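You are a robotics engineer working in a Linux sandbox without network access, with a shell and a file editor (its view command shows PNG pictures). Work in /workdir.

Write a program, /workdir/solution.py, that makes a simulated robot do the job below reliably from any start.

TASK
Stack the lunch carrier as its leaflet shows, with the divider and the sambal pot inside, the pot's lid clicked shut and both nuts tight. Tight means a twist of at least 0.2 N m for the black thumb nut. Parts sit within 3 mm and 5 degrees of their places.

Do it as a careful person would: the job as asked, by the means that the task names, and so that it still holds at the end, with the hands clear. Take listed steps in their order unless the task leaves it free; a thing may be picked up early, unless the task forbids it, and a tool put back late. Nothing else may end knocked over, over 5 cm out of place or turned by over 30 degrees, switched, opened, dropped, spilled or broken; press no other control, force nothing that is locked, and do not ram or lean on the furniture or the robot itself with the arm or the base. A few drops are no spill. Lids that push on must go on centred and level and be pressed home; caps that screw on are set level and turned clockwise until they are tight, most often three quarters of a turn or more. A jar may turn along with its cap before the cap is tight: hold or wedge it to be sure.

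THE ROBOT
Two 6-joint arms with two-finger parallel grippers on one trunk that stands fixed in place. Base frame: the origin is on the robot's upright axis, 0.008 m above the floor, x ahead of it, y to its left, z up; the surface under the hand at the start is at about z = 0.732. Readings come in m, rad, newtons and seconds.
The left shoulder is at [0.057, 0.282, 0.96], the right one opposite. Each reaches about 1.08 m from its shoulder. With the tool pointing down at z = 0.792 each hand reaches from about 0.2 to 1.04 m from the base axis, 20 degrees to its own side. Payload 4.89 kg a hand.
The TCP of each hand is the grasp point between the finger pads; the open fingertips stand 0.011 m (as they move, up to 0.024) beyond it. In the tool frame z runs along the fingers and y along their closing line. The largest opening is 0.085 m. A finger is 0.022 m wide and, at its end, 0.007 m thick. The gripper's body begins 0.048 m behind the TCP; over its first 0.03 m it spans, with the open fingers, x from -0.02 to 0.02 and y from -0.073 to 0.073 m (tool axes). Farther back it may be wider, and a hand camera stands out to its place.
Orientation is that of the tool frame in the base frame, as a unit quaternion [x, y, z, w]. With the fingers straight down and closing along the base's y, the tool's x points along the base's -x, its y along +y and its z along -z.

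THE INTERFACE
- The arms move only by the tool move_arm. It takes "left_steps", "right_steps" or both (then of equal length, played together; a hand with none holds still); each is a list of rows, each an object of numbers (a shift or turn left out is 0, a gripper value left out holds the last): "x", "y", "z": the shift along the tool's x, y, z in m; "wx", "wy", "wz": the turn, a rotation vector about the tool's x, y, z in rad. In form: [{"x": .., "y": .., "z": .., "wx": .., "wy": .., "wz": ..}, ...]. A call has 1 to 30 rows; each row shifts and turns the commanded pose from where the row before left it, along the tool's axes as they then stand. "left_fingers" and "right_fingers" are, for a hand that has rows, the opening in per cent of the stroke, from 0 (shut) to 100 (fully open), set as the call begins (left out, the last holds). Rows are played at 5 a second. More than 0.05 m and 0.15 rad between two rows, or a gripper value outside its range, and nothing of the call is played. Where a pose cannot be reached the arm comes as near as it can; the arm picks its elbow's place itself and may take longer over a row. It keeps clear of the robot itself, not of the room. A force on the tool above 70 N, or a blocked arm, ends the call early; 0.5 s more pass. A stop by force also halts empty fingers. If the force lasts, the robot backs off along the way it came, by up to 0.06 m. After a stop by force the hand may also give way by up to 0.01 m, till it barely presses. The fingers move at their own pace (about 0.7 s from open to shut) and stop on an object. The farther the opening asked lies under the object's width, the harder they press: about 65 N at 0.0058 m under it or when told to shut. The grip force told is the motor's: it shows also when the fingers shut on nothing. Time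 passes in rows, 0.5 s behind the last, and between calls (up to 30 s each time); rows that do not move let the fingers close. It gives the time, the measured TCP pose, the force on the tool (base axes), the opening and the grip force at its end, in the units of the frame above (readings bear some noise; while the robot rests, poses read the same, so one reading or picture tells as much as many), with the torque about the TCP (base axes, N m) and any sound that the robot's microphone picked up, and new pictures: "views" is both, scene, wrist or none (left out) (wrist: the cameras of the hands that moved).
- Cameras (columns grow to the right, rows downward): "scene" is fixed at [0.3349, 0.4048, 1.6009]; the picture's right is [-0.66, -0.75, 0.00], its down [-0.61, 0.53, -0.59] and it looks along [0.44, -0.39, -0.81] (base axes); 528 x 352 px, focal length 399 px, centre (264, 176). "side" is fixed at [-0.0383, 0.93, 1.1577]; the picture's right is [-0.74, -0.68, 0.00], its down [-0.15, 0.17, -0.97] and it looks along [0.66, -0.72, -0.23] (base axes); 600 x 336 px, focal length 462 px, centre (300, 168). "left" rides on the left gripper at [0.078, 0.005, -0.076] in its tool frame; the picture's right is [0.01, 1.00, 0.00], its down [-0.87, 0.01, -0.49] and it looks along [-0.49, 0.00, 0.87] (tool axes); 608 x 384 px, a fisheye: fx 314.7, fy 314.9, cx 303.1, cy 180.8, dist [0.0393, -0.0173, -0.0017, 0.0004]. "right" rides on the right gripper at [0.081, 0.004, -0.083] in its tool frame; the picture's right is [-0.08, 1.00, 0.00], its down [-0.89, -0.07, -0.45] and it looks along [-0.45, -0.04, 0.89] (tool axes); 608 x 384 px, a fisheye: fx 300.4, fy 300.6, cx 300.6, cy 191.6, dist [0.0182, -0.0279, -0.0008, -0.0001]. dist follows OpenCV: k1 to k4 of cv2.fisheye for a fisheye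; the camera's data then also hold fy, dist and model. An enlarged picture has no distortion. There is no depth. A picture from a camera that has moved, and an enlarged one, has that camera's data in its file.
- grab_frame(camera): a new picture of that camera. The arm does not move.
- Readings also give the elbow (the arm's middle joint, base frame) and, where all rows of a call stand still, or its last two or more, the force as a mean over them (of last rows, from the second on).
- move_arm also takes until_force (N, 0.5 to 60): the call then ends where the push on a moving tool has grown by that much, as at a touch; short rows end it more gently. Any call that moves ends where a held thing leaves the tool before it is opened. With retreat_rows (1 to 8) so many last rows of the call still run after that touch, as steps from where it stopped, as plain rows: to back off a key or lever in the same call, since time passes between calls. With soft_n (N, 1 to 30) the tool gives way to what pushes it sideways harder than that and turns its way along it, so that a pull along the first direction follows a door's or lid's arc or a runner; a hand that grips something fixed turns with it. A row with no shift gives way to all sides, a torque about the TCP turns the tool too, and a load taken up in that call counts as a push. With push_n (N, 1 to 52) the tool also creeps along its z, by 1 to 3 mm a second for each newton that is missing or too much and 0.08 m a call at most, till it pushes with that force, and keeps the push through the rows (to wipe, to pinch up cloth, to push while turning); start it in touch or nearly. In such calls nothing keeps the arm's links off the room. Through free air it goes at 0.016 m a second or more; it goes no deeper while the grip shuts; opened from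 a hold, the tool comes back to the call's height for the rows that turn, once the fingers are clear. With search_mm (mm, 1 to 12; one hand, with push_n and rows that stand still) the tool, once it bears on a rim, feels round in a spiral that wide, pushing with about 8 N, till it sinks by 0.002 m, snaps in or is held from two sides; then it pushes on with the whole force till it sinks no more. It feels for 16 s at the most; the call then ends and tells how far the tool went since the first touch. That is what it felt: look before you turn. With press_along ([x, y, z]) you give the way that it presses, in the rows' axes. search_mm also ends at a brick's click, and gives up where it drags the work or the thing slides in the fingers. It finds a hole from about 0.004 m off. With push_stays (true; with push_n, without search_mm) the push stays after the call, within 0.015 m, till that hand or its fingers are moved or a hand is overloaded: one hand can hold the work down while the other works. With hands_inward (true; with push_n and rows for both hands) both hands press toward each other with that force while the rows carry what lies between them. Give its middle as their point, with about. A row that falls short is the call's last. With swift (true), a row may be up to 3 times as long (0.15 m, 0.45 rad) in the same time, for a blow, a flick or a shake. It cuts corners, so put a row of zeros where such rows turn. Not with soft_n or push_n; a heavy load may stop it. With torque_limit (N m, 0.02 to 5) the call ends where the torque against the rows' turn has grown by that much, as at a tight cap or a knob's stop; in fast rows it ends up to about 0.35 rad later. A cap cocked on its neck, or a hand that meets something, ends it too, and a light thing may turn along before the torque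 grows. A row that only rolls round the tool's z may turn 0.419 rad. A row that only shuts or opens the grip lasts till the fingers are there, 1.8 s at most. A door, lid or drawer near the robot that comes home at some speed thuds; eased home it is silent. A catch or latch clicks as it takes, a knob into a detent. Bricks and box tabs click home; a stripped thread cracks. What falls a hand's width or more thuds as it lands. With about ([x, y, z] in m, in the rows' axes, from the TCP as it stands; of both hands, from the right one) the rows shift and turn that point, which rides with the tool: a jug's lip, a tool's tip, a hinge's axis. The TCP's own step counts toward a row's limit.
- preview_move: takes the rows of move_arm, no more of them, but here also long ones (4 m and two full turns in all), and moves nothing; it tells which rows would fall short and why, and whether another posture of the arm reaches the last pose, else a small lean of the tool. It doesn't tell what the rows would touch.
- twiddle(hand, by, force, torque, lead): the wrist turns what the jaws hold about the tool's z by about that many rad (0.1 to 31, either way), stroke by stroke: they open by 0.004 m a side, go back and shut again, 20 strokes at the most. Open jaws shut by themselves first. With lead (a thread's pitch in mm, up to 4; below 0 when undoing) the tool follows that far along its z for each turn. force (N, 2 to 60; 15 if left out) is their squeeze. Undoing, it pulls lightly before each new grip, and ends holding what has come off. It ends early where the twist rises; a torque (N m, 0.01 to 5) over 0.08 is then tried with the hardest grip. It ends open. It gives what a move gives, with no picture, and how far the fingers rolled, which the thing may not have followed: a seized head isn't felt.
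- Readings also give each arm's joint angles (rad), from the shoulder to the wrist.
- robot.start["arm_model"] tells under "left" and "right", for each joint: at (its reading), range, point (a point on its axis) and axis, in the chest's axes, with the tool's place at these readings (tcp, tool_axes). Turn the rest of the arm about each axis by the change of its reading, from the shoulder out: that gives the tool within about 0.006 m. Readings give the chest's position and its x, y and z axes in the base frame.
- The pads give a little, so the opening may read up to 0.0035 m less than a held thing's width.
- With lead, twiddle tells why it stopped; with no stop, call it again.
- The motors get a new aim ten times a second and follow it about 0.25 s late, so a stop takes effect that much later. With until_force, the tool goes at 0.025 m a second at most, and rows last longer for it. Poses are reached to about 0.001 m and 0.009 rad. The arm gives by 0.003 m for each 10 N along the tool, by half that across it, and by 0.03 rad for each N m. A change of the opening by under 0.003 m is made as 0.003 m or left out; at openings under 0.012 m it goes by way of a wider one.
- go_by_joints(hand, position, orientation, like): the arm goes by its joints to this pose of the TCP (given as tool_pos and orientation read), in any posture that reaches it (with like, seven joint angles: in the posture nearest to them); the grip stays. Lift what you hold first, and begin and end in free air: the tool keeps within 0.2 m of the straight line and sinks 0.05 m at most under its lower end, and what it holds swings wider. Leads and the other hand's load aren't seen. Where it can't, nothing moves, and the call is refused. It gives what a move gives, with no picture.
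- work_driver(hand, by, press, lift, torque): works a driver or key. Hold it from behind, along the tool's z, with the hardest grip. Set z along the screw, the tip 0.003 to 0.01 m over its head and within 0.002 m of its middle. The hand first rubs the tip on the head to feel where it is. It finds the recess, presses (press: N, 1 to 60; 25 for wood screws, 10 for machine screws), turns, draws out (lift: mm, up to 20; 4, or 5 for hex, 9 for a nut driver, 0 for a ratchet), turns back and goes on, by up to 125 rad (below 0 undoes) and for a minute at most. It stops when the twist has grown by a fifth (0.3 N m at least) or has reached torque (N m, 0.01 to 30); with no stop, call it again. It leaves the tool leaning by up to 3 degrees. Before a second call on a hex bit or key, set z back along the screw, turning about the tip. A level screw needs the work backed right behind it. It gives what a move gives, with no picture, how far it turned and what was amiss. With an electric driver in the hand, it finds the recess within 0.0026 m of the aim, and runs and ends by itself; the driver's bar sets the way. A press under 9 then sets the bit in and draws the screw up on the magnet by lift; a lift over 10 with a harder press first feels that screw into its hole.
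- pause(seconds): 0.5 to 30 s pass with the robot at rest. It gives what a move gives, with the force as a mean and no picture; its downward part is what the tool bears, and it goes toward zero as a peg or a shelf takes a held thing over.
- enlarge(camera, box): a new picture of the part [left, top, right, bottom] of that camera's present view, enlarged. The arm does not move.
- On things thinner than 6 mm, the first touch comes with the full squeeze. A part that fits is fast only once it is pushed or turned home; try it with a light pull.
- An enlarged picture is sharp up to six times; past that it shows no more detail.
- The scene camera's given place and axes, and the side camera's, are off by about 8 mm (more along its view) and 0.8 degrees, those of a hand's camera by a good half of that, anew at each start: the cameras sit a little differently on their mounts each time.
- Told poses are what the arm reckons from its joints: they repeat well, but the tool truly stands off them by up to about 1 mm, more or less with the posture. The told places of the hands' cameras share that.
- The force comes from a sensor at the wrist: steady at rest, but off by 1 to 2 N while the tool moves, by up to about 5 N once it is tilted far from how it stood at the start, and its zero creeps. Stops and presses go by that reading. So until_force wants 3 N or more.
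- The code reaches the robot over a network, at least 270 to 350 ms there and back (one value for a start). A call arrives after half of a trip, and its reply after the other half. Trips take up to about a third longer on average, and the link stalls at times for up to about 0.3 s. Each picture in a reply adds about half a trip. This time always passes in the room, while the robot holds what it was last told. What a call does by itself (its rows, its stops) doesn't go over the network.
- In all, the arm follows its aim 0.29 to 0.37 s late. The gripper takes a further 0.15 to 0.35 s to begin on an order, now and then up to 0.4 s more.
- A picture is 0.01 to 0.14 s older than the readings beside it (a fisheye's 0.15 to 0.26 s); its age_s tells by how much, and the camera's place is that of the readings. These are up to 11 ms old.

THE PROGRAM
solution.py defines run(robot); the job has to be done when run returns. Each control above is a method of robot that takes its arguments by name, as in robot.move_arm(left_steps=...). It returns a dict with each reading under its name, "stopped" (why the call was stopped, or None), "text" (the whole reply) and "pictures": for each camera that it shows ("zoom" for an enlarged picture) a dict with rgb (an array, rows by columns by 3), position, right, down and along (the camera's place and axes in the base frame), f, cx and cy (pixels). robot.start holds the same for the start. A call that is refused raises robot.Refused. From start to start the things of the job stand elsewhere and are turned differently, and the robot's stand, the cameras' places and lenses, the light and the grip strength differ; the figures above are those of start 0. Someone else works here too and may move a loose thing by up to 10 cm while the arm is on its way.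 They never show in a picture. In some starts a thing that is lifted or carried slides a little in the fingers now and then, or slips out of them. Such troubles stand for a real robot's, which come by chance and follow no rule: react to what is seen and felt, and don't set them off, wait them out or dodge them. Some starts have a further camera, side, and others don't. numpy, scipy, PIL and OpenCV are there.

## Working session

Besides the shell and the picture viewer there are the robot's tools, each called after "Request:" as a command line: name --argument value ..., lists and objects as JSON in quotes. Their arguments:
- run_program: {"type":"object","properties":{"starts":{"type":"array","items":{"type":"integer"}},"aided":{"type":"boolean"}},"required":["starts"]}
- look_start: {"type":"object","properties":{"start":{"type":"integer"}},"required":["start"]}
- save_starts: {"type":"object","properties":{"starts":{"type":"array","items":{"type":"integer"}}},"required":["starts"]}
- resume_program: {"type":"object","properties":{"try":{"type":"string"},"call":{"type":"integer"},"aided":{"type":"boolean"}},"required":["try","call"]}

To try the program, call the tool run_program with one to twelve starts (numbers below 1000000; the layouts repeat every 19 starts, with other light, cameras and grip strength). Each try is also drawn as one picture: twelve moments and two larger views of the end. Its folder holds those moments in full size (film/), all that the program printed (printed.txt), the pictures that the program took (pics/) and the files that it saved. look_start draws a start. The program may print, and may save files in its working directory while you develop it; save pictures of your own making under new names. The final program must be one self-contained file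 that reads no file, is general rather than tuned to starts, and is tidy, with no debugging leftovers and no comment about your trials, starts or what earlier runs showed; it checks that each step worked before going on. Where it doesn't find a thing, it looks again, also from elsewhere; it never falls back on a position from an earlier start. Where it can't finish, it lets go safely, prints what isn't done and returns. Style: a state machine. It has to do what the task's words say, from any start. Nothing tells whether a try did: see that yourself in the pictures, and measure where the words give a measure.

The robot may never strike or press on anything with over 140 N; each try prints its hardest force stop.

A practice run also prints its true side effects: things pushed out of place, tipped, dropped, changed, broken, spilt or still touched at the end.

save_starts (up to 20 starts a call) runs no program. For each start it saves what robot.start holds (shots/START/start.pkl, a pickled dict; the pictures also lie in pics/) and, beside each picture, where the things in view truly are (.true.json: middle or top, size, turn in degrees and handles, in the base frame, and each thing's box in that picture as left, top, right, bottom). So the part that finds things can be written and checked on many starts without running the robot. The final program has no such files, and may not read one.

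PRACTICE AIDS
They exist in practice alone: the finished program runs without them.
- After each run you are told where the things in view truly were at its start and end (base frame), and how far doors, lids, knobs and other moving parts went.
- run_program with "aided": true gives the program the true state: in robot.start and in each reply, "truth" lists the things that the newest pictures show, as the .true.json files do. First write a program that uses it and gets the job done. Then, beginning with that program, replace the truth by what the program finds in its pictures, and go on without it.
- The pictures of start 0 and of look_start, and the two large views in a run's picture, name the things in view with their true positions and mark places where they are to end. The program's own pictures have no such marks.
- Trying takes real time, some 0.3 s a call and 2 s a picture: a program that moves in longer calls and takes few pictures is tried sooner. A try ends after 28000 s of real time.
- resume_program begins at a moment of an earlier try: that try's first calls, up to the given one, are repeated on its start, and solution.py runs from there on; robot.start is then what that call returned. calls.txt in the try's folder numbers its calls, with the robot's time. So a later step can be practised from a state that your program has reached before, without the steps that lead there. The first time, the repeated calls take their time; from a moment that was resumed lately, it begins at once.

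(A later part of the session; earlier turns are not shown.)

```bash
cd /workdir && cat src/40_hand.py src/45_plan.py src/48_scene.py
```

```text
# ---------------------------------------------------------------- an arm with its gripper and camera

class Setback(Exception):
    """Something didn't go as planned; `state` is where the job takes it up again."""

    def __init__(self, reason, state=None):
        super().__init__(reason)
        self.state = state


SIDE_ROOM = {"left": 0.46, "right": 0.34}    # how far out a wrist goes without need; the right one is near a wall


class Hand:
    def __init__(self, robot, name):
        self.robot, self.name = robot, name
        self.side = 1 if name == "left" else -1
        self.read(robot.start)
        self.lens = robot.start["pictures"][name]
        self.bracket = inverse(self.pose) @ View(self.lens).told
        self.shoulder = np.add(robot.start["chest position"], robot.start["arm_model"][name]["point"][0])
        self.mount = np.eye(4)
        self.load = None    # what it holds, as a body in the tool's axes

    def read(self, reply):
        def reading(key):
            return reply[f"{self.name}_{key}"]

        self.reply = reply
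        self.pose = frame(reading("tool_pos"), Rotation.from_quat(reading("orientation")).as_matrix())
        self.opening, self.grasp = max(reading("opening"), 0.0), reading("grasp_force")
        self.force, self.torque = np.array(reading("force")), np.array(reading("wrist_torque"))

    @property
    def held(self):
        return self.load.at(self.pose @ self.load.pose)

    @property
    def grips_something(self):
        return self.opening > 1.2 * MM and self.grasp > 0.8

    def blocks(self, opening=None):
        """Boxes round the hand as it is, with its load, or round the bare hand at another opening."""
        blocks = hand_blocks(opening or self.opening, self.bracket)
        if self.load and not opening:
            corners = self.load.corners() / MM
            blocks.append(Block(corners.min(axis=0), corners.max(axis=0), lines=[]))
        return blocks

    def field(self, carrier):
        """The corners of the rectangle in which this hand looks for things."""
        near, far = carrier.position[1] + np.sort([0.54 * self.side, -0.28 * self.side])
        return np.array([0.34, near]), np.array([1.12, far])

    def overhang(self, pose, needed=(0, 0, 0)):
        """How far the wrist stands farther out than both its side room and the point where it is needed."""
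        return max(self.side * wrist_of(pose)[1] - max(SIDE_ROOM[self.name], self.side * needed[1]), 0)

    def kept_in(self, pose, needed=(0, 0, 0)):
        return self.drawn_in(shifted(pose, -self.side * self.overhang(pose, needed) * Y))

    def reaches(self, pose):
        """Whether the upper arm and the forearm span the way to this pose, with the wrist's roll in its range."""
        wrist = wrist_of(pose) - self.shoulder
        bearing = np.arctan2(wrist[1], wrist[0]) + self.side * np.arcsin(min(0.135 / np.hypot(*wrist[:2]), 1))
        across = np.array([-np.sin(bearing), np.cos(bearing), 0])
        span = wrist - 0.1 * unit(np.cross(pose[:3, 2], across))
        return np.linalg.norm(span - across * (span @ across)) < 0.8 and abs(hand_yaw(pose)) < 2.3

    def drawn_in(self, pose):
        """The pose, moved toward the shoulder as far as is needed to reach it."""
        inward = 5 * MM * unit((self.shoulder - pose[:3, 3]) * [1, 1, 0])
        for _ in range(80):
            if self.reaches(pose):
                break
            pose = shifted(pose, inward)
        return pose

    def play(self, rows, width=None, **options):
        """Plays rows of move_arm; tells why they were cut short, if they were."""
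        if width is not None:
            options[f"{self.name}_fingers"] = float(np.clip(100 * width / 0.085, 0, 100))
        for first in range(0, len(rows), 30):
            self.read(self.robot.move_arm(**{f"{self.name}_steps": rows[first:first + 30]}, **options))
            if self.reply["stopped"]:
                break
        return self.reply["stopped"]

    def rows(self, legs):
        """The rows that lead through the legs, each a goal and the longest stride toward it."""
        rows, start = [], self.pose
        for goal, stride in legs:
            poses = between(start, goal, stride)
            for a, b in zip(poses, poses[1:]):
                step = inverse(a) @ b
                rows.append(dict(zip(("x", "y", "z", "wx", "wy", "wz"), np.r_[step[:3, 3], rotvec_of(step)].tolist())))
            start = goal
        return rows

    def move(self, *goals, stride=None, width=None, rest=2):
        """Goes through free air; the rows of rest at the end let the arm settle."""
        stride = stride or (0.048 if self.load is None else 0.032)
        stopped = self.play(self.rows([(goal, stride) for goal in goals]) + [{}] * rest, width)
        if stopped:
            raise Setback(f"the {self.name} arm was {stopped}")

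    def feel(self, *legs, force=4.0):
        """Goes slowly until the tool meets something; tells whether it did."""
        return bool(self.play(self.rows(legs), until_force=force))

    def wind(self, poses, torque):
        """Turns through the poses, a row for each, until that takes this torque; tells whether it did."""
        return bool(self.play(self.rows([(pose, 0.01) for pose in poses]), torque_limit=torque))

    def set_fingers(self, width):
        self.play([{}], width)

    def grip(self, width, squeezes):
        """Closes on a thing no harder than is needed to hold it; tells whether it is held."""
        for squeeze in squeezes:
            if squeeze < np.inf:
                self.set_fingers(width + 2.5 * MM)
            self.set_fingers(max(width - squeeze * MM, 0))
            if self.grasp > 2.2:
                break
        return self.grips_something

    def view_from(self, pose, picture=None):
        """The camera's view with the tool at this pose; without a picture, only to tell what it would show."""
        view = View(picture or self.lens, self.mount)
        if picture is None:
            view.pose = pose @ self.bracket @ self.mount
        hide_gripper(view, pose, self.opening)
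        view.record = (self.name, pose, self.opening)  #DEV
        return view

    def look(self):
        view = self.view_from(self.pose, self.robot.grab_frame(camera=self.name)["pictures"][self.name])
        if self.load is not None:
            view.hide(self.held.corners())
        return view

    def enlarged(self, points):
        """An enlarged picture of as many of these points as the camera sees."""
        view = self.view_from(self.pose)
        pixels = view.project(points)
        low = np.clip(pixels.min(axis=0), 0, view.size - 60)
        high = np.clip(pixels.max(axis=0), low + 60, view.size)
        return self.robot.enlarge(camera=self.name, box=[int(edge) for edge in (*low, *high)])["pictures"]["zoom"]

    def zoom(self, points):
        return self.view_from(self.pose, self.enlarged(points))


# ---------------------------------------------------------------- planning ways, views and grips

GAPE = 15.0         # mm by which the fingers open wider than what they are to take
SLACK = 7.0         # and than what they let go
APPROACH = 0.045    # the straight last part of the way to a grip


def clearance(blocks, poses, cloud):
    """The least distance (mm, 20 at most) between a cloud of points and the hand's boxes at any of these poses."""
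    corners = np.vstack([block.corners() for block in blocks])
    low, high, least = corners.min(axis=0), corners.max(axis=0), 20.0
    for pose in poses:
        local = apply(inverse(pose), cloud) / MM
        local = local[np.all((local > low - least) & (local < high + least), axis=1)]
        least = min(block.distances(local).min(initial=least) for block in blocks)
    return least


def route(hand, goal, cloud):
    """Waypoints to a goal: straight where that is free, else up, across and down."""
    def above(pose, z):
        heights = [height for height in (pose[2, 3] + 0.06, z) if pose[2, 3] < height <= z]
        return [pose] + [hand.drawn_in(at_height(pose, height)) for height in heights]

    blocks = hand.blocks()
    for z in np.arange(min(hand.pose[2, 3], goal[2, 3], 1.1), 1.12, 0.012):
        up, down = above(hand.pose, z), above(goal, z)
        if clearance(blocks, between(up[-1], down[-1], 0.015), cloud) > 13:
            break
    corners = [side[-1:] * (len(side) > 1) for side in (up, down)]
    return up[1:] + corners[0] + corners[1] + down[::-1]


def viewpoints(hand, marks, facing, cloud, distance):
    """Two poses, turned like `facing` and well apart, from which the camera sees most of the marks."""
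    middle, blocks, options = marks.mean(axis=0), hand.blocks(), []
    for ahead in (0.35, 0.2, 0.5, 0.05, 0.65):
        for aside in (-0.28, 0.28, 0, -0.52, 0.52, -0.72, 0.72):
            sight = hand.bracket[:3, 3] + distance * unit([-np.tan(ahead), np.tan(aside), 1])
            pose = hand.kept_in(shifted(facing, middle - apply(facing, sight)), middle - 0.04 * hand.side * Y)
            while clearance(blocks, between(pose, shifted(pose, 0.1 * Z), 0.03), cloud) < 18:
                pose = hand.drawn_in(shifted(pose, 0.01 * Z))
            view = hand.view_from(pose)
            seen = view.shows(view.project(marks), 12)
            if hand.load is not None:
                seen &= ~hand.load.at(pose @ hand.load.pose).covers(marks, view.eye)
            worth = seen.mean() - 0.1 * abs(ahead - 0.35) - 0.3 * max(abs(aside) - 0.28, 0)
            options.append((worth - 0.5 * np.linalg.norm(view.eye - middle), unit(view.eye - middle), pose))
    pair = max(((a, b) for a in options for b in options),
               key=lambda pair: pair[0][0] + pair[1][0] + 1.5 * min(np.linalg.norm(pair[0][1] - pair[1][1]), 0.45))
    return sorted((option[2] for option in pair), key=lambda pose: gap(pose, hand.pose)[0])


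def crowding(room):
    """The cost of working with so many millimetres of room."""
    return np.inf if room < 1 else (max(10 - room, 0) / 6) ** 2


def best_seat(hand, step, carrier, in_hand, cloud):
    """The cost and the yaw of the handiest way to set down a part that lies in the hand like this."""
    blocks = hand.blocks((step.part.width * carrier.scale + SLACK) * MM)
    seat = step.seat + 0.5 * step.proud * Z
    best = np.inf, 0.0
    for yaw in np.radians(np.arange(0, 360, 10 if step.part.is_round else 180)):
        tool = upright(carrier.point(seat), yaw_of(carrier.pose) + yaw) @ inverse(in_hand)
        over = shifted(tool, (ROD_TOP + 10 - seat[2]) * MM * carrier.scale * Z)
        cost = 0.06 * hand_yaw(tool) ** 2 + (0 if hand.reaches(over) else 1 + 50 * gap(over, hand.drawn_in(over))[0])
        if cost < best[0] and hand.reaches(tool):
            best = min(best, (cost + crowding(clearance(blocks, between(tool, over, 0.02), cloud)), yaw))
    return best


def grip_pose(part, body, middle, yaw, lean):
    """The tool's pose for a grip; with a lean, the lower corners of the pads go no deeper than without."""
    depth = (part.depth * body.scale - 9 * abs(np.sin(lean))) / np.cos(lean) * MM
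    beyond = fingertip(part.width * MM * body.scale)
    return body.pose @ hand_pose(np.multiply(middle, MM * body.scale), yaw, lean) @ frame((depth - beyond) * Z)


def grips(part, body):
    """The ways to take a part: a cost, the tool's pose, and a label shared by those that set it down alike."""
    for index, (middle, yaw, cost) in enumerate(part.holds):
        for lean in (0, 0.15, 0.3, 0.45, 0.53, 0.6, -0.3):
            tool = grip_pose(part, body, middle, yaw, lean)
            yield cost + 0.8 * abs(lean) + 0.06 * hand_yaw(tool) ** 2, tool, (0 if part.is_round else index, lean)


def best_grip(hand, step, body, carrier, cloud):
    """The cost and the tool's pose of the grip that leaves most room, both here and on the carrier."""
    blocks = hand.blocks((step.part.width * body.scale + GAPE) * MM)
    best, seat_costs = (np.inf, None), {}
    for cost, tool, label in sorted(grips(step.part, body), key=lambda grip: grip[0]):
        before = tool @ frame(-APPROACH * Z)
        if cost >= best[0] or not all(hand.reaches(pose) for pose in (tool, before, shifted(tool, APPROACH * Z))):
            continue
        if label not in seat_costs:
            seat_costs[label] = best_seat(hand, step, carrier, inverse(tool) @ body.pose, cloud)[0]
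        cost += seat_costs[label] + 20 * hand.overhang(before, body.position)
        if cost < best[0]:
            cost += crowding(clearance(blocks, between(tool, before, 0.02), cloud))
        if cost < best[0]:
            best = cost, tool
    return best


def best_stroke(hand, nut, cloud):
    """The cost and the tool's poses of the longest, most upright clockwise stroke round a nut on its seat."""
    blocks = hand.blocks((NUT.width * nut.scale + SLACK) * MM)
    best = np.inf, []
    for lean in (0, 0.1, 0.2, 0.35, 0.5):
        stroke = []
        for yaw in np.arange(2.2, -2.2, -0.075):
            pose = grip_pose(NUT, nut, 12 * Z, yaw, lean)
            free = hand.reaches(shifted(pose, 0.025 * Z)) and clearance(blocks, [pose], cloud) > 4
            stroke = stroke + [pose] if free else []
            if len(stroke) > 6 and 2 * lean + 8 / len(stroke) < best[0]:
                best = 2 * lean + 8 / len(stroke), stroke
    return best


# ---------------------------------------------------------------- what is known of the table

class Scene:
    """The carrier with what is stacked on it, and the likeliest places of the parts that are still loose."""

    def __init__(self):
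        self.carrier = None
        self.done, self.to_do = [], leaflet()
        self.guesses = {}

    @property
    def table(self):
        return self.carrier.position[2]

    def on_carrier(self, solids):
        return Body(solids, self.carrier.pose, self.carrier.scale)

    def stack(self, added=()):
        return self.on_carrier(GREEN_TIN.solids + [solid for step in self.done for solid in step.solids] + list(added))

    def top_storey(self):
        """The topmost tin or lid, and the height (mm) from which its cues count."""
        storeys = [(step.part, step.seat[2]) for step in self.done if step.part.ears]
        return storeys[-1] if storeys else (GREEN_TIN, BASE_HEIGHT - TIN_HEIGHT)

    def stack_marks(self):
        """Points that a view of the carrier should take in."""
        part, base = self.top_storey()
        tips = [circle_of((side * ROD_X, 0, ROD_TOP), 9, 6) for side in (-1, 1)]
        return self.carrier.point(np.vstack(tips + [circle_of((base + part.height) * Z, 72)]))

    def loose(self):
        wanted = Counter(step.part for step in self.to_do)
        return [body for part, bodies in self.guesses.items() for body in bodies[:wanted[part]]]

    def cloud(self, but=None):
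        """Points on everything that the hands have to keep clear of."""
        bodies = [] if self.carrier is None else [self.stack()] + self.loose()
        return np.vstack([np.zeros((0, 3))] + [body.cloud() for body in bodies if body is not but])

    def take_stock(self, hand, views):
        """Notes where the views show this hand's parts; large parts go first, since they hide look-alikes."""
        parts = {step.part for step in self.to_do if step.hand == hand.name}
        self.guesses.update({part: [] for part in parts})
        for part in sorted(parts, key=LARGE_FIRST.index):
            others = np.vstack([body.cloud()[:, :2] for body in [self.carrier] + self.loose()])
            found = spot(part, views, *hand.field(self.carrier), [self.table, self.table + 0.01], [self.carrier.scale], 6)
            found = [body for body in found if body.match > part.faintest and has_colour(part, body, views)]
            for body in found:
                body.match -= 0.3 * (np.linalg.norm(others - body.position[:2], axis=1).min() < 10 * MM)
            self.guesses[part] = sorted(found, key=lambda body: -body.match)
            log("stock", part.name, [(b.position.round(3).tolist(), round(float(b.match), 2)) for b in self.guesses[part]])  #DEV
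```

```bash
cd /workdir && cat src/30_parts.py src/35_find.py src/22_hand_shape.py
```

```text
# ---------------------------------------------------------------- the parts (mm, origin under the middle)

ROD_X, ROD_TOP, BASE_HEIGHT, TIN_HEIGHT, FOOT, FLOOR, PLATE = 75.05, 184.0, 55.0, 58.0, 5.0, 8.0, 3.0
STOREY = TIN_HEIGHT - FOOT
POT_HEIGHT, POT_SHOULDER, CAP_HEIGHT, NUT_HEIGHT, DIVIDER_HEIGHT, GRIP_Z = 31.0, 24.0, 12.0, 15.0, 42.8, 45.8

# Colour measures as weights of log red, green and blue; their differences ignore exposure and colour cast.
DARK, PALE, REDDISH, GREENISH, WHITISH = (-1, 0, 0), (-1, 0, 1), (1, -1, 0), (-1, 1, 0), (-0.7, 0, 1)


@dataclass(eq=False)
class Part:
    """What a part looks like and how it can be held."""
    name: str
    core: list                                  # its solids, but for the ears
    cues: list                                  # colour measure, a clear difference, pairs of points (more, less)
    ears: list = field(default_factory=list)    # the solids that show how a round core is turned
    oblong: bool = False
    hues: tuple = None                          # the range of its enamel's hue
    faintest: float = 0.4                       # the least fit of its cues that is worth a closer look
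    holds: list = field(default_factory=list)   # middle of the grip, the hand's yaw, and a cost
    width: float = 0.0                          # between the pads
    squeezes: tuple = (np.inf,)                 # by how much the opening asked may lie under that, gentlest first
    depth: float = 0.0                          # how far the fingertips go past the middle of the grip

    @property
    def solids(self):
        return self.core + self.ears

    @property
    def height(self):
        return max(solid.corners()[:, 2].max() for solid in self.core)

    @property
    def is_round(self):
        return not (self.oblong or self.ears)


def bowl(height, foot):
    under = [(0, 0, 0)] + ([(58.5, 0, 0.3), (58.5, foot, 0)] if foot else [])
    return Turned(under + [(62, foot, 0.3), (62, height - 2.1, 0), (63.45, height - 2.1, 1), (63.45, height, 1),
                           (59.8, height, 1), (59.8, height - 2.1, 1), (60, height - 2.1, 0), (60, foot + 3, 0),
                           (0, foot + 3, 0)], flank=0.5, spacing=4)


def eyelets(top, bore, radius, neck, root):
    solids, low = [], top - 2.9
    for side in (-1, 1):
        joint = side * (ROD_X - np.sqrt(radius ** 2 - neck ** 2))
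        lines = [((side * root, y, z), (joint, y, z), 1) for y in (-neck, neck) for z in (low, top)]
        solids += [Turned([(bore, low, 0.6), (radius, low, 0.6), (radius, top, 1), (bore, top, 1.5), (bore, low, 0)],
                          at=(side * ROD_X, 0, 0), spacing=1.5),
                   Block((side * root, -neck, low), (side * (ROD_X - bore - 1), neck, top + 0.3), lines=lines,
                         spacing=2)]
    return solids


def ring(more, more_z, less, less_z, count=16):
    """Pairs of points on two circles round the upright axis."""
    return list(zip(circle_of(more_z * Z, more, count), circle_of(less_z * Z, less, count)))


def all_round(z, cost=lambda yaw: 0.0):
    return [(z * Z, yaw, cost(yaw)) for yaw in np.radians(np.arange(0, 360, 15))]


ROD_TIPS = [Turned([(2.95, 166.4, 0), (2.95, ROD_TOP - 1.5, 1), (1.97, ROD_TOP, 1), (0, ROD_TOP, 0)],
                   at=(side * ROD_X, 0, 0), spacing=1) for side in (-1, 1)]
RODS = ROD_TIPS + [solid for side in (-1, 1) for solid in (
    Turned([(2.95, 27, 0), (2.95, 166.4, 0.3)], at=(side * ROD_X, 0, 0)),
    Block((side * 62, -5.9, 22), (side * 81, 5.9, 27), 0.6))]
POT_SEAT = Turned([(25.5, FLOOR + 0.3, 0.3), (25.5, 15, 0.5), (21.8, 15, 0.5), (21.8, FLOOR + 0.3, 0.3)])
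RIM_CUES = [(DARK, 0.3, ring(61.6, 57, 56, 57, 32)), (DARK, 0.15, ring(61.6, 57, 67, 57, 32))]
TIN = dict(cues=RIM_CUES, faintest=0.2, ears=eyelets(43.9, 4.0, 9.5, 6.0, 62.0), width=3.6, depth=11,
           holds=[(apply(turn(yaw * Z), (0, side * 61.4, 47)), yaw, abs(np.sin(yaw))) for side in (-1, 1)
                  for yaw in np.radians([0, 15, -15, 30, -30, 180, 195, 165, 210, 150])])

GREEN_TIN = Part("green tin", [bowl(BASE_HEIGHT, 0)], RIM_CUES, ears=RODS, hues=(100, 180), faintest=0.2)
YELLOW_TIN = Part("yellow tin", [bowl(TIN_HEIGHT, FOOT), POT_SEAT], hues=(54, 100), **TIN)
RED_TIN = Part("red tin", [bowl(TIN_HEIGHT, FOOT)], hues=(0, 54), **TIN)
DIVIDER = Part(
    "divider",
    [Block((-1.55, -57.6, 0), (1.55, 57.6, DIVIDER_HEIGHT), spacing=2),
     Block((0, 0, 1), (0, 0, 1), lines=[((-1, y, 0), (1, y, 0), 3) for y in (-57.6, 57.6)], spacing=0.5)],
    [(PALE, 0.8, [((0, y, 40), (x, y, 40)) for x in (-40, 40) for y in range(-50, 51, 25)]),
     (PALE, 0.8, [((0, side * 52, z), (0, side * 65, z)) for side in (-1, 1) for z in (6, 22, 40)]),
     ((0, -1, 1), 0.3, [((0, y, z), (0, np.sign(y) * 70, z)) for y in (-40, -15, 15, 40) for z in (22, 40)])],
    oblong=True, width=3.1, depth=9,
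    holds=[((0, y, 33.8), side * np.pi / 2, abs(y) / 200) for y in (0, -15, 15, -30, 30) for side in (-1, 1)])
POT = Part(
    "sambal pot",
    [Turned([(0, 0, 0), (19.5, 0, 0), (21, 1.5, 1), (21, POT_SHOULDER, 1), (18.55, POT_SHOULDER, 0.3), (18.55, 30, 1),
             (17.6, POT_HEIGHT, 0.5), (15.9, POT_HEIGHT, 1), (15.9, 28.1, 1), (0, 28.1, 0)], spacing=2)],
    [(PALE, 0.4, ring(18, 29, 9, 29) + ring(18, 29, 13, 29)), (WHITISH, 0.25, ring(18, 29, 32, 15)),
     (REDDISH, 0.2, ring(4, 29, 18, 29))],
    holds=all_round(18), width=42, squeezes=(1.3, 1.7, 2.1), depth=6.5)
ORANGE_LID = Part(
    "orange lid",
    [Turned([(0, 0, 0), (22.45, 0, 1), (22.45, 10.45, 1), (20.95, CAP_HEIGHT, 1), (0, CAP_HEIGHT, 0)], spacing=1.5)],
    [((1, 0, 0), 0.08, ring(18, 11, 28, 6) + ring(19, 6, 25, 6)), ((2, -1, 0), 0.15, ring(8, 11, 29, 6)),
     ((1, -0.75, 0), 0.06, ring(18, 11, 27, 6) + ring(13, 11, 34, 6))],
    holds=all_round(7.5), width=44.9, squeezes=(3.2, 4.2), depth=4.5)
GREEN_LID = Part(
    "green lid",
    [Turned([(0, 0, 0), (58.5, 0, 0.1), (58.5, FOOT, 0), (63.4, FOOT, 1), (63.4, 6.9, 1), (62.6, 7.7, 0), (0, 7.7, 0)],
            spacing=4),
     Turned([(10.5, 8, 1), (10.5, 24.55, 0.5), (9.1, 26, 1), (0, 26, 0)], spacing=1.5)],
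    [(GREENISH, 0.3, ring(58, 7, 69, 7, 24) + ring(40, 7, 72, 7)), (DARK, 0.5, ring(5, 22, 70, 7)),
     ((0, -1, 0), 0.5, ring(5, 22, 25, 7))],
    ears=eyelets(8.0, 3.75, 9.5, 6.2, 63.4), holds=all_round(18, lambda yaw: 0.25 * abs(np.cos(yaw))), width=21, depth=7)
HANDLE = Part(
    "handle",
    eyelets(PLATE, 3.7, 11.5, 10.9, 35.8) + [
        Block((-33, -10.7, 0), (-35.8, 10.7, 55)), Block((33, -10.7, 0), (35.8, 10.7, 55)),
        Turned([(8.7, -32.9, 1), (8.7, 32.9, 1)], at=(0, 0, GRIP_Z), rotvec=np.pi / 2 * Y)],
    [(PALE, 0.25, [((side * x, y * 7, 3), (side * x, y * 16, 3)) for x in (50, 60, 69, 78) for y in (-1, 1)]
      + [((side * 83, 0, 3), (side * 92, 0, 3))] * 2) for side in (-1, 1)]
    + [((0.5, -1, -0.5), 0.4, [((x, 0, 48), (x, y, 48)) for x in range(-26, 27, 13) for y in (-17, 17)])],
    oblong=True, holds=[(GRIP_Z * Z, yaw, 0.0) for yaw in (0, np.pi)], width=17.4, depth=12)
NUT = Part(
    "thumb nut",
    [Turned([(0, 0, 0), (9, 0, 0.2), (9, 5, 0), (13.6, 5, 1), (13.6, 13.4, 1), (12.2, NUT_HEIGHT, 1),
             (0, NUT_HEIGHT, 0)], spacing=1.5), Turned([(3.2, NUT_HEIGHT, 1.5)], spacing=0.5)],
    [(DARK, 0.6, ring(8, 14, 24, 8) + ring(10, 8, 19, 8)), (PALE, 0.25, ring(8, 14, 26, 8)),
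     (REDDISH, 0.08, ring(25, 8, 8, 14))],
    holds=all_round(10.5), width=26.8, depth=6)
LARGE_FIRST = [YELLOW_TIN, RED_TIN, GREEN_LID, HANDLE, DIVIDER, POT, ORANGE_LID, NUT]


@dataclass(eq=False)
class Step:
    """One picture of the leaflet."""
    part: Part
    hand: str
    seat: np.ndarray        # where the part belongs, from under the middle of the green tin
    entry: float            # the height over its seat at which it meets what takes it
    host: list              # the solids that take it
    proud: float = 0.0      # how far over its seat it rests until it is pressed or screwed home

    @cached_property
    def solids(self):
        return [solid.moved(self.seat) for solid in self.part.solids]


def leaflet():
    first, second, third = (BASE_HEIGHT - FOOT + index * STOREY for index in range(3))
    top = third + FOOT + PLATE
    yellow = Step(YELLOW_TIN, "left", first * Z, ROD_TOP - 41 - first, GREEN_TIN.solids)
    pot = Step(POT, "right", (first + FLOOR) * Z, 7, yellow.solids)
    steps = [Step(DIVIDER, "right", PLATE * Z, BASE_HEIGHT - PLATE, GREEN_TIN.solids), yellow, pot,
             Step(ORANGE_LID, "right", pot.seat + POT_SHOULDER * Z, POT_HEIGHT - POT_SHOULDER, pot.solids, 2),
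             Step(RED_TIN, "left", second * Z, ROD_TOP - 41 - second, GREEN_TIN.solids),
             Step(GREEN_LID, "right", third * Z, ROD_TOP - FOOT - third, RODS),
             Step(HANDLE, "right", top * Z, ROD_TOP - top, RODS)]
    thread = ROD_TOP - top - PLATE
    return steps + [Step(NUT, "right", tip.pose[:3, 3] + (top + PLATE) * Z, thread, [tip], 8) for tip in ROD_TIPS]

# ---------------------------------------------------------------- finding parts

def cue_scores(cues, views, low, high, base, scale, yaws, step=2 * MM):
    """How well the cues fit for a part that stands at height `base`, over a grid of places and for each yaw."""
    rim = 54
    shape = np.ceil((np.asarray(high) - low)[1::-1] / step).astype(int)
    levels = {}
    for z in {point[2] for _, _, pairs in cues for pair in pairs for point in pair}:
        level = Level(np.asarray(low) - rim * step, np.asarray(high) + (rim + 1) * step, base + z * MM * scale, step)
        levels[z] = [level.picture(view, np.log(cv2.GaussianBlur(view.rgb.astype(np.float32), (0, 0), 0.6) + 12))
                     for view in views]
    scores = np.zeros((len(cues), len(yaws), *shape), np.float32)
    for score, (colour, clear, pairs) in zip(scores, cues):
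        layers = {z: np.array([np.where(valid, logs @ np.float32(colour) / clear, np.nan) for logs, valid in levels[z]])
                  for z in {point[2] for pair in pairs for point in pair}}
        for index, yaw in enumerate(yaws):
            total, count = np.zeros((2, *shape), np.float32)
            for pair in pairs:
                cells = rim + np.rint(apply(turn(yaw * Z), pair) * MM * scale / step).astype(int)
                more, less = (layers[point[2]][:, j:j + shape[0], i:i + shape[1]]
                              for point, (i, j, _) in zip(pair, cells))
                difference = more - less
                count += np.sum(difference == difference, axis=0, dtype=np.float32)
                total += np.minimum(np.fmax(difference + 0.5, 0), 1.5).sum(axis=0)
            score[index] = (total - 0.5 * count) / (np.maximum(count, 0.8 * len(pairs)) + 0.05 * len(pairs) * len(views))
    return (scores.mean(axis=0) + scores.min(axis=0)) / 2


def spot(part, views, low, high, bases, scales, count):
    """The likeliest places of a part within a rectangle, best first; `match` is how well its cues fit there."""
    yaws = np.radians(np.arange(0, 180, 5)) if part.oblong else [0.0]
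    trials = [(base, scale) for base in bases for scale in scales]
    maps, turns = [], []
    for base, scale in trials:
        scores = cue_scores(part.cues, views, low, high, base, scale, yaws)
        scores = np.array([cv2.GaussianBlur(score, (0, 0), 0.7) for score in scores])
        maps.append(scores.max(axis=0))
        turns.append(scores.argmax(axis=0))
    maps, found = np.array(maps), []
    apart = 10 if part is NUT else 20
    for _ in range(count):
        trial, j, i = np.unravel_index(np.argmax(maps), maps.shape)
        base, scale = trials[trial]
        place = (low[0] + 2 * MM * i, low[1] + 2 * MM * j, base)
        found.append(Body(part.solids, upright(place, yaws[turns[trial][j, i]]), scale))
        found[-1].match = float(maps[trial, j, i])
        maps[:, max(0, j - apart):j + apart, max(0, i - apart):i + apart] = -1
    return found


def likeness(part, body, views):
    """How well a part's colour cues fit where its edges were found."""
    middle = body.point(0.8 * part.height * Z)
    return spot(part, views, middle[:2] - 6 * MM, middle[:2] + 7 * MM, [body.position[2]], [body.scale], 1)[0].match


def has_colour(part, tin, views):
    """Whether the enamel on a tin's wall has the hue (degrees, in Lab) of that part; true of all but tins."""
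    if part.hues is None:
        return True
    angles, heights = np.meshgrid(np.radians(np.arange(0, 360, 3)), np.arange(14, 48, 3))
    points = tin.point(np.column_stack([62.3 * np.cos(angles.ravel()), 62.3 * np.sin(angles.ravel()), heights.ravel()]))
    outward = unit((points - tin.position) * [1, 1, 0])
    total = np.zeros(2)
    for view in views:
        pixels = view.project(points)
        facing = np.sum(outward * unit(view.eye - points), axis=1)
        tint = view.sample(pixels)[:, 1:]
        total += (np.maximum(facing - 0.1, 0) * view.shows(pixels) * np.linalg.norm(tint, axis=1)) @ tint
    return part.hues[0] < np.degrees(np.arctan2(total[1], total[0])) <= part.hues[1]


def find_yaw(body, ears, views):
    """The turns about its own axis at which a round part's eyelets or rods show best."""
    yaws, scores = np.radians(np.arange(0, 180, 1.5)), []
    for yaw in yaws:
        equations = edge_equations(Body(ears, body.pose @ turn(yaw * Z), body.scale), views, 1.3 * MM)
        if equations is None:
            scores.append(0.0)
            continue
        _, _, strengths, weights, _ = equations
        scores.append(np.sum(strengths.max(axis=1) * weights) / (np.sum(weights) + 30))
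    scores = np.array(scores)
    peaks = np.flatnonzero((scores >= np.roll(scores, 1)) & (scores >= np.roll(scores, -1)))
    return yaws[peaks[np.argsort(-scores[peaks])[:6]]]


def locate(part, guess, views, growth=0.0):
    """Measures a part that stands, level or a little tilted, within about a centimetre of the guess."""
    pose, top = guess.pose, frame(part.height * MM * guess.scale * Z)
    rough = leeway(6, 8, 0.25 if part is POT else 0.08, 0.08, growth)
    sight = unit(np.mean([view.eye for view in views], axis=0) - guess.position)
    starts = [shifted(pose, by * MM * sight) for by in (0, -8, 8)]
    starts += [pose @ top @ turn(0.9 * rough[3] * axis) @ inverse(top) for axis in (X, -X, Y, -Y)]
    body = best_of(fit(Body(part.core, start, guess.scale), views, rough, 7 * MM, 0.3 * MM) for start in starts)
    if part.ears:
        behind = screened(views, [body])
        ears = best_of(fit(Body(part.ears, body.pose @ turn(yaw * Z), body.scale), behind,
                           leeway(0.4, 0.4, 0.004, 0.03), 2 * MM) for yaw in find_yaw(body, part.ears, behind))
        body = Body(part.solids, body.pose @ turn(yaw_of(inverse(body.pose) @ ears.pose) * Z), body.scale)
    body = polish(body, views, leeway(2, 2, 0.05, 0.03, growth))
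    level = upright((body.pose @ top)[:3, 3], yaw_of(body.pose)) @ inverse(top)
    level = polish(body.at(level), views, leeway(2, 2, 0, 0.03, growth))
    return level if tilt_of(body.pose) < 0.03 or level.match > body.match - 0.04 else body


# ---------------------------------------------------------------- the gripper's shape (tool axes)

FULL_OPENING = 0.0855


def fingertip(opening):
    """How far the fingertips stand beyond the TCP at this opening."""
    return np.sqrt(0.05715 ** 2 - (opening / 2 - 0.0055) ** 2) - 0.0324


def wrist_of(pose):
    return apply(pose, -0.242 * Z)


def open_pads():
    """The pads of the open gripper, with the edges that its own camera sees."""
    tip, solids = fingertip(FULL_OPENING) / MM, []
    heel = tip - 37.5
    for side in (-1, 1):
        face, seam, back = side * (FULL_OPENING / 2 / MM + np.array([0, 1.37, 6.6]))
        lines = [((x, y, heel + 1), (x, y, tip - 6), 1) for x, y in ((11, seam), (11, back), (-11, face))]
        lines += [((-6, face, tip), (6, face, tip), 2), ((11, seam, heel), (11, back, heel), 3),
                  ((9.58, seam, tip - 1.42), (9.58, back, tip - 1.42), 3)]
        solids.append(Block((-11, face, heel), (11, back, tip - 8), lines=lines, spacing=1.0))
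    return solids


def finger_blocks(opening):
    tip, face = fingertip(opening) / MM, opening / 2 / MM
    blocks = [Block((-38, -45, -48), (38, 45, -70))]
    for side in (-1, 1):
        blocks += [Block((-11.8, side * (face - 0.6), tip + 0.6), (11.8, side * (face + 8.5), tip - 40)),
                   Block((-10, side * (face + 7), tip - 8), (10, side * (face + 17), tip - 40)),
                   Block((-15, side * (face + 1), tip - 37), (17, side * (face + 26), tip - 50)),
                   Block((-20, side * min(face, 18), tip - 46), (21, side * max(face + 34, 45), -65))]
    return blocks


def hand_blocks(opening, camera):
    """Boxes round the fingers, the knuckles, the wrist, and the camera at this pose with its stalk."""
    return finger_blocks(opening) + [
        Block((-20, -73, -48), (20, 73, -115)), Block((-40, -42, -70), (40, 42, -240)),
        Block((-17, -17, 3), (17, 17, -32), at=camera[:3, 3] / MM, rotvec=rotvec_of(camera)),
        Block((38, -14, -85), (80, 14, -135))]


def hide_gripper(view, tool, opening):
    """Marks the parts of a picture that the camera's own gripper covers."""
    for block in finger_blocks(opening):
        view.hide(apply(tool, block.corners() * MM))
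```

```bash
cd /workdir && cat src/10_geom.py src/20_solids.py
```

```text
"""Stacks the lunch carrier as its leaflet shows.

Every part is known as a few simple solids. The hand cameras find a part by its colours and measure it by fitting
those solids to the edges in their pictures: on the table, in the fingers, and in its place on the carrier.
`Job` is the state machine that takes the parts one after the other.
"""
from collections import Counter
from copy import copy
from dataclasses import dataclass, field
from enum import Enum, auto
from functools import cached_property

import cv2
import numpy as np
from scipy.optimize import least_squares
from scipy.spatial.transform import Rotation

MM = 0.001
X, Y, Z = np.eye(3)


# ---------------------------------------------------------------- geometry

def unit(v):
    v = np.asarray(v, float)
    return v / np.maximum(np.linalg.norm(v, axis=-1, keepdims=True), 1e-12)


def wrap(angle, period=2 * np.pi):
    return (angle + period / 2) % period - period / 2


def frame(position=(0, 0, 0), rotation=np.eye(3)):
    """A pose as a 4 x 4 matrix."""
    pose = np.eye(4)
    pose[:3, :3] = rotation
    pose[:3, 3] = position
    return pose


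def turn(rotvec):
    return frame(rotation=Rotation.from_rotvec(rotvec).as_matrix())


def twist(six):
    """The pose for a shift (first three) and a rotation vector (last three)."""
    return frame(six[:3]) @ turn(six[3:6])


def inverse(pose):
    return frame(-pose[:3, :3].T @ pose[:3, 3], pose[:3, :3].T)


def apply(pose, points):
    return np.asarray(points, float) @ pose[:3, :3].T + pose[:3, 3]


def shifted(pose, by):
    return frame(by) @ pose


def at_height(pose, z):
    return shifted(pose, (z - pose[2, 3]) * Z)


def rotvec_of(pose):
    return Rotation.from_matrix(pose[:3, :3]).as_rotvec()


def yaw_of(pose):
    return np.arctan2(pose[1, 0], pose[0, 0])


def tilt_of(pose):
    return np.arccos(np.clip(pose[2, 2], -1, 1))


def upright(position, yaw=0.0):
    return frame(position) @ turn(yaw * Z)


def gap(a, b):
    """Distance and angle between two poses."""
    return np.linalg.norm(a[:3, 3] - b[:3, 3]), np.linalg.norm(rotvec_of(inverse(a) @ b))


def hand_pose(position, yaw=0.0, lean=0.0):
    """Fingers down; at yaw 0 the camera is on the robot's side, and a lean tips the fingers away from it."""
    return upright(position, yaw) @ turn((np.pi - lean) * Y)


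def hand_yaw(pose):
    return np.arctan2(-pose[0, 1], pose[1, 1])


def between(start, goal, stride):
    """Hand poses from start to goal; the wrist unwinds rather than taking the shorter way round."""
    way = goal[:3, 3] - start[:3, 3]
    spin = (hand_yaw(goal) - hand_yaw(start)) * Z
    lean = rotvec_of(inverse(turn(spin) @ start) @ goal)
    count = 1 + int(max(np.linalg.norm(way) / stride, (abs(spin[2]) + np.linalg.norm(lean)) / 0.145))
    return [frame(start[:3, 3] + share * way, (turn(share * spin) @ start @ turn(share * lean))[:3, :3])
            for share in np.linspace(0, 1, count + 1)]


def circle_of(centre, radius, count=12):
    angles = np.arange(count) * 2 * np.pi / count
    return np.asarray(centre) + radius * np.column_stack([np.cos(angles), np.sin(angles), 0 * angles])


# ---------------------------------------------------------------- pictures

class View:
    """A picture with its camera. `mount` is the measured error of the camera's told place."""

    def __init__(self, picture, mount=np.eye(4)):
        self.rgb = np.ascontiguousarray(picture["rgb"])
        axes = np.column_stack([picture["right"], picture["down"], picture["along"]])
        self.told = frame(picture["position"], Rotation.from_matrix(axes).as_matrix())
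        self.pose = self.told @ mount
        self.focal = np.array([picture["f"], picture.get("fy", picture["f"])])
        self.dist = picture["dist"] if picture.get("model") == "fisheye" else None
        self.centre = np.array([picture["cx"], picture["cy"]]) - (0.0 if self.dist is None else 0.5)
        self.size = np.array(self.rgb.shape[1::-1])
        self.free = np.ones(self.rgb.shape[:2], np.uint8)
        self.screens = []
        self._lab = None
        self.number = picture.get("number")  #DEV

    @property
    def eye(self):
        return self.pose[:3, 3]

    @property
    def lab(self):
        if self._lab is None:
            smooth = cv2.GaussianBlur(self.rgb.astype(np.float32) / 255, (0, 0), 0.7)
            self._lab = cv2.cvtColor(smooth, cv2.COLOR_RGB2Lab)
        return self._lab

    def _bend(self, angle):
        return 1 + sum(k * angle ** (2 * i + 2) for i, k in enumerate(self.dist))

    def project(self, points, pose=None):
        local = apply(inverse(self.pose if pose is None else pose), points)
        if self.dist is None:
            return self.centre + self.focal * local[..., :2] / np.maximum(local[..., 2:], 1e-3)
        radius = np.maximum(np.linalg.norm(local[..., :2], axis=-1, keepdims=True), 1e-9)
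        angle = np.minimum(np.arctan2(radius, local[..., 2:]), 1.45)
        return self.centre + self.focal * local[..., :2] / radius * angle * self._bend(angle)

    def local_rays(self, pixels):
        flat = (np.asarray(pixels, float) - self.centre) / self.focal
        radius = np.maximum(np.linalg.norm(flat, axis=-1, keepdims=True), 1e-9)
        angle = np.arctan(radius)
        if self.dist is not None:
            for _ in range(8):
                angle = np.minimum(radius / self._bend(angle), 1.45)
        return np.concatenate([flat / radius * np.sin(angle), np.cos(angle)], axis=-1)

    def rays(self, pixels):
        return self.local_rays(pixels) @ self.pose[:3, :3].T

    def on_level(self, pixels, z):
        rays = self.rays(pixels)
        return self.eye + rays * (z - self.eye[2]) / rays[..., 2:]

    def shows(self, pixels, margin=3):
        inside = np.all((pixels >= margin) & (pixels <= self.size - 1 - margin), axis=-1)
        whole = np.clip(np.rint(pixels), 0, self.size - 1).astype(int)
        return inside & (self.free[whole[..., 1], whole[..., 0]] > 0)

    def sample(self, pixels, image=None):
        """Colours (Lab, unless another image is given) at an array of pixels."""
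        image = self.lab if image is None else image
        grid = np.asarray(pixels, np.float32).reshape(-1, pixels.shape[-2], 2)
        values = cv2.remap(image, grid, None, cv2.INTER_LINEAR, borderMode=cv2.BORDER_REPLICATE)
        return values.reshape(pixels.shape[:-1] + image.shape[2:])

    def hide(self, corners):
        """Marks as unusable what lies behind the convex body with these corners."""
        pixels = np.clip(self.project(corners), -20000, 20000).astype(np.int32)
        cv2.fillConvexPoly(self.free, cv2.convexHull(pixels), 0)


# ---------------------------------------------------------------- solids (sizes in mm)

class Solid:
    """A piece of a part. Its edges are rows of point, tangent and weight."""

    def __init__(self, at=(0, 0, 0), rotvec=(0, 0, 0), spacing=3.0):
        self.pose = frame(at) @ turn(rotvec)
        self.back = inverse(self.pose)
        self.spacing = spacing

    def line(self, start, end, weight):
        start, end = np.asarray(start, float), np.asarray(end, float)
        count = max(1, round(np.linalg.norm(end - start) / self.spacing))
        share = (np.arange(count)[:, None] + 0.5) / count
        return np.hstack([start + share * (end - start), np.tile([*unit(end - start), weight], (count, 1))])

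    def edges(self, eye):
        rows = np.vstack([np.zeros((0, 7))] + self.own_edges(apply(self.back, eye)))
        rows = rows[rows[:, 6] > 0]
        return np.hstack([apply(self.pose, rows[:, :3]), rows[:, 3:6] @ self.pose[:3, :3].T, rows[:, 6:]])

    def covers(self, points, eye):
        points = apply(self.back, points)
        return self.own_covers(points, unit(apply(self.back, eye) - points))

    def corners(self):
        return apply(self.pose, self.own_corners())

    def cloud(self):
        return apply(self.pose, self.own_cloud())

    def moved(self, by):
        solid = copy(self)
        solid.pose = shifted(self.pose, by)
        solid.back = inverse(solid.pose)
        return solid


class Turned(Solid):
    """A body of revolution; its profile is rows of radius, height and the weight of that circle."""

    def __init__(self, profile, flank=1.0, **placing):
        super().__init__(**placing)
        self.profile, self.flank = np.array(profile, float), flank
        self.circles = [self.circle(*row) for row in self.profile if row[0] > 0]

    def circle(self, radius, z, weight):
        count = max(12, 4 * round(np.pi * radius / 2 / self.spacing))
        angle = (np.arange(count) + 0.5) * 2 * np.pi / count
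        cos, sin, one = np.cos(angle), np.sin(angle), np.ones(count)
        return np.column_stack([radius * cos, radius * sin, z * one, -sin, cos, 0 * one, weight * one])

    def own_edges(self, eye):
        rows = list(self.circles)
        away, bearing = np.hypot(eye[0], eye[1]), np.arctan2(eye[1], eye[0])
        for (r0, z0, _), (r1, z1, _) in zip(self.profile, self.profile[1:]):
            if r0 == r1 and z1 - z0 > 4 and away > 1.3 * r0:
                for angle in bearing + np.array([-1, 1]) * np.arccos(r0 / away):
                    foot = [r0 * np.cos(angle), r0 * np.sin(angle)]
                    rows.append(self.line(foot + [z0], foot + [z1], self.flank))
        return rows

    def own_covers(self, points, rays):
        hit = np.zeros(len(points), bool)
        for (r0, z0, _), (r1, z1, _) in zip(self.profile, self.profile[1:]):
            if z0 == z1:
                way = (z0 - points[:, 2]) / (rays[:, 2] + 1e-12)
                radius = np.linalg.norm(points[:, :2] + way[:, None] * rays[:, :2], axis=1)
                hit |= (way > 0.2) & ((radius - r0) * (radius - r1) <= 0)
                continue
            slope = (r1 - r0) / (z1 - z0)
            here, growth = r0 + slope * (points[:, 2] - z0), slope * rays[:, 2]
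            a = np.sum(rays[:, :2] ** 2, axis=1) - growth ** 2 + 1e-12
            b = np.sum(rays[:, :2] * points[:, :2], axis=1) - here * growth
            root = b ** 2 - a * (np.sum(points[:, :2] ** 2, axis=1) - here ** 2)
            for sign in (-1, 1):
                way = (sign * np.sqrt(np.abs(root)) - b) / a
                z = points[:, 2] + way * rays[:, 2]
                hit |= (root > 0) & (way > 0.2) & ((z - z0) * (z - z1) <= 0)
        return hit

    def own_corners(self):
        radius, heights = self.profile[:, 0].max(), self.profile[:, 1]
        return np.vstack([circle_of(z * Z, radius, 16) for z in (heights.min(), heights.max())])

    def own_cloud(self):
        outline = self.profile[:, :2]
        rings = [np.linspace(a, b, 2 + int(np.linalg.norm(b - a) / 8))[1:] for a, b in zip(outline, outline[1:])]
        return np.vstack([circle_of(z * Z, radius, 6 + int(radius)) for radius, z in np.vstack([outline[:1]] + rings)])


class Block(Solid):
    """A box; its edges are its own twelve, or the lines (start, end, weight) that are given."""

    def __init__(self, low, high, weight=1.0, lines=None, **placing):
        super().__init__(**placing)
        self.low, self.high = np.minimum(low, high), np.maximum(low, high)
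        if lines is None:
            corners = self.own_corners()
            lines = [(a, b, weight) for i, a in enumerate(corners) for b in corners[:i] if np.sum(a != b) == 1]
        self.lines = [self.line(*line) for line in lines]

    def own_edges(self, eye):
        return self.lines

    def own_covers(self, points, rays):
        ways = (np.array([self.low, self.high])[:, None] - points) / (rays + 1e-12)
        return ways.max(axis=0).min(axis=1) > np.maximum(ways.min(axis=0).max(axis=1), 0) + 0.2

    def distances(self, points):
        points = apply(self.back, points)
        return np.linalg.norm(np.maximum(np.maximum(self.low - points, points - self.high), 0), axis=1)

    def own_corners(self):
        return np.array([np.where([i & 1, i & 2, i & 4], self.high, self.low) for i in range(8)], float)

    def own_cloud(self):
        axes = [np.linspace(low, high, 2 + int((high - low) / 7)) for low, high in zip(self.low, self.high)]
        return np.stack(np.meshgrid(*axes), axis=-1).reshape(-1, 3)


class Body:
    """Solids at a pose, and the factor by which they are larger than their drawn sizes."""

    def __init__(self, solids, pose, scale=1.0):
        self.solids, self.pose, self.scale = solids, pose, scale
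        self.match = 0.0

    @property
    def position(self):
        return self.pose[:3, 3]

    def point(self, local):
        return apply(self.pose, np.asarray(local, float) * MM * self.scale)

    def local(self, points):
        return apply(inverse(self.pose), points) / (MM * self.scale)

    def corners(self):
        return self.point(np.vstack([solid.corners() for solid in self.solids]))

    def cloud(self):
        return self.point(np.vstack([solid.cloud() for solid in self.solids]))

    def at(self, pose):
        return Body(self.solids, pose, self.scale)

    def covers(self, points, eye):
        points, eye = self.local(points), self.local(eye)
        return np.any([solid.covers(points, eye) for solid in self.solids], axis=0)

    def outline(self, view):
        """The edges that a view can see: points in space, their pixels, normals in the picture and weights."""
        rows = np.vstack([solid.edges(self.local(view.eye)) for solid in self.solids])
        points = self.point(rows[:, :3])
        pixels = view.project(points)
        seen = view.shows(pixels)
        for body in [self] + view.screens:
            seen &= ~body.covers(points, view.eye)
        along = unit(view.project(self.point(rows[:, :3] + 0.1 * rows[:, 3:6])) - pixels)
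        return points[seen], pixels[seen], (along[:, ::-1] * [1, -1])[seen], rows[seen, 6]


# ---------------------------------------------------------------- fitting solids to pictures

def edge_marks(view, pixels, normals, reach, keep=5):
    """The strongest colour edges within `reach` pixels along each normal: their offsets and strengths."""
    step = max(0.75, reach / 22)
    offsets = np.arange(-np.ceil(reach / step) - 2, np.ceil(reach / step) + 3) * step
    line = pixels[:, None] + offsets[:, None] * normals[:, None]
    along = (normals[:, ::-1] * [1, -1])[:, None]
    colours = np.mean([view.sample(line + k * along) for k in (-2.4, -1.2, 0, 1.2, 2.4)], axis=0)
    change = np.linalg.norm(colours[:, 2:] - colours[:, :-2], axis=2) / (0.4 + colours[:, 1:-1, 0] / 80)
    left, middle, right = change[:, :-2], change[:, 1:-1], change[:, 2:]
    peak = np.where((middle > left) & (middle >= right) & view.shows(line[:, 2:-2], 1), middle, 0)
    place = offsets[2:-2] + step * np.clip((right - left) / (2 * (2 * middle - left - right) + 1e-9), -0.5, 0.5)
    best = np.argsort(-peak, axis=1)[:, :keep]
    peak = np.maximum(np.take_along_axis(peak, best, 1) - 1.0, 0)
    return np.take_along_axis(place, best, 1), peak / (peak + 4.0)


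def edge_equations(body, views, reach):
    """Per edge point: how it moves with the pose, the scale and each view's drift, and the edges near it (m)."""
    slopes, offsets, strengths, weights, grain = [], [], [], [], []
    for index, view in enumerate(views):
        points, pixels, normals, weight = body.outline(view)
        if len(points) < 8:
            continue
        push = np.column_stack([np.sum((view.project(points + 1e-4 * axis) - pixels) * normals, axis=1) / 1e-4
                                for axis in body.pose[:3, :3].T])
        pixel = 1 / np.linalg.norm(push, axis=1)
        push, lever = unit(push), apply(inverse(body.pose), points)
        drift = np.zeros((len(points), 2 * len(views)))
        drift[:, 2 * index:2 * index + 2] = normals
        offset, strength = edge_marks(view, pixels, normals, max(reach / np.median(pixel), 3))
        slopes.append(np.column_stack([push, np.cross(lever, push), np.sum(lever * push, axis=1), drift]))
        offsets.append(offset * pixel[:, None])
        strengths.append(strength)
        weights.append(weight)
        grain.append(pixel)
    return [np.concatenate(rows) for rows in (slopes, offsets, strengths, weights, grain)] if slopes else None


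def fit(guess, views, spread, reach=4 * MM, drift=0.15 * MM):
    """The body near `guess` whose edges lie best on those in the views.

    `spread` tells how far it may be expected to shift, turn (its own axes) and grow; `match` of the result is
    the share of its edges that were found."""
    body = guess.at(guess.pose)
    stiffness = 1 / (np.r_[spread, np.full(2 * len(views), drift)] + 1e-7) ** 2
    state = np.zeros(len(stiffness))
    for width in np.geomspace(reach, 0.7 * MM, 4):
        equations = edge_equations(body, views, width + 0.5 * MM)
        if equations is None:
            body.match = 0.0
            break
        slopes, offsets, strengths, weights, grain = equations
        finest = np.maximum(0.5 * grain, 0.15 * MM)
        move = np.r_[np.zeros(7), state[7:]]
        state[7:] = 0
        for share in (0.7, 0.6, 0.5, 0.4, 0.33, 0.27, 0.22):
            blur = np.maximum(share * width, finest)
            pull = strengths * np.exp(-0.5 * ((offsets - (slopes @ move)[:, None]) / blur[:, None]) ** 2)
            total = pull.sum(axis=1) + 1e-9
            trust = weights * total / (total + 0.3) / (2 * blur) ** 2
            move = np.linalg.solve((slopes.T * trust) @ slopes + np.diag(stiffness),
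                                   (slopes.T * trust) @ (np.sum(pull * offsets, axis=1) / total) - stiffness * state)
        state += move
        body.pose, body.scale = body.pose @ twist(move), body.scale * (1 + move[6])
        near = np.exp(-0.5 * ((offsets - (slopes @ move)[:, None]) / (1.5 * finest[:, None])) ** 2)
        body.match = np.average(np.max(near * np.minimum(2 * strengths, 1), axis=1), weights=weights)
    return body


def leeway(shift, rise, tilt, yaw, growth=0.0):
    """A `spread` for fit: shift and rise in mm, tilt and yaw in rad."""
    return np.array([shift * MM, shift * MM, rise * MM, tilt, tilt, yaw, growth])


def best_of(bodies):
    return max(bodies, key=lambda body: body.match)


def polish(body, views, spread, hop=1.3 * MM):
    """Fits from several places close by, since parallel edges can be taken for each other."""
    hops = [np.zeros(3)] + [sign * hop * axis for axis in (X, Y, 1.5 * Z) for sign in (-1, 1)]
    return best_of(fit(body.at(body.pose @ frame(by)), views, spread, 1.15 * hop, 0.25 * MM)
                   for by in hops if np.all(np.abs(by) <= 2 * spread[:3]))


def screened(views, bodies):
    """The same views, knowing that these bodies stand in the way."""
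    copies = [copy(view) for view in views]
    for view in copies:
        view.screens = view.screens + list(bodies)
    return copies
```

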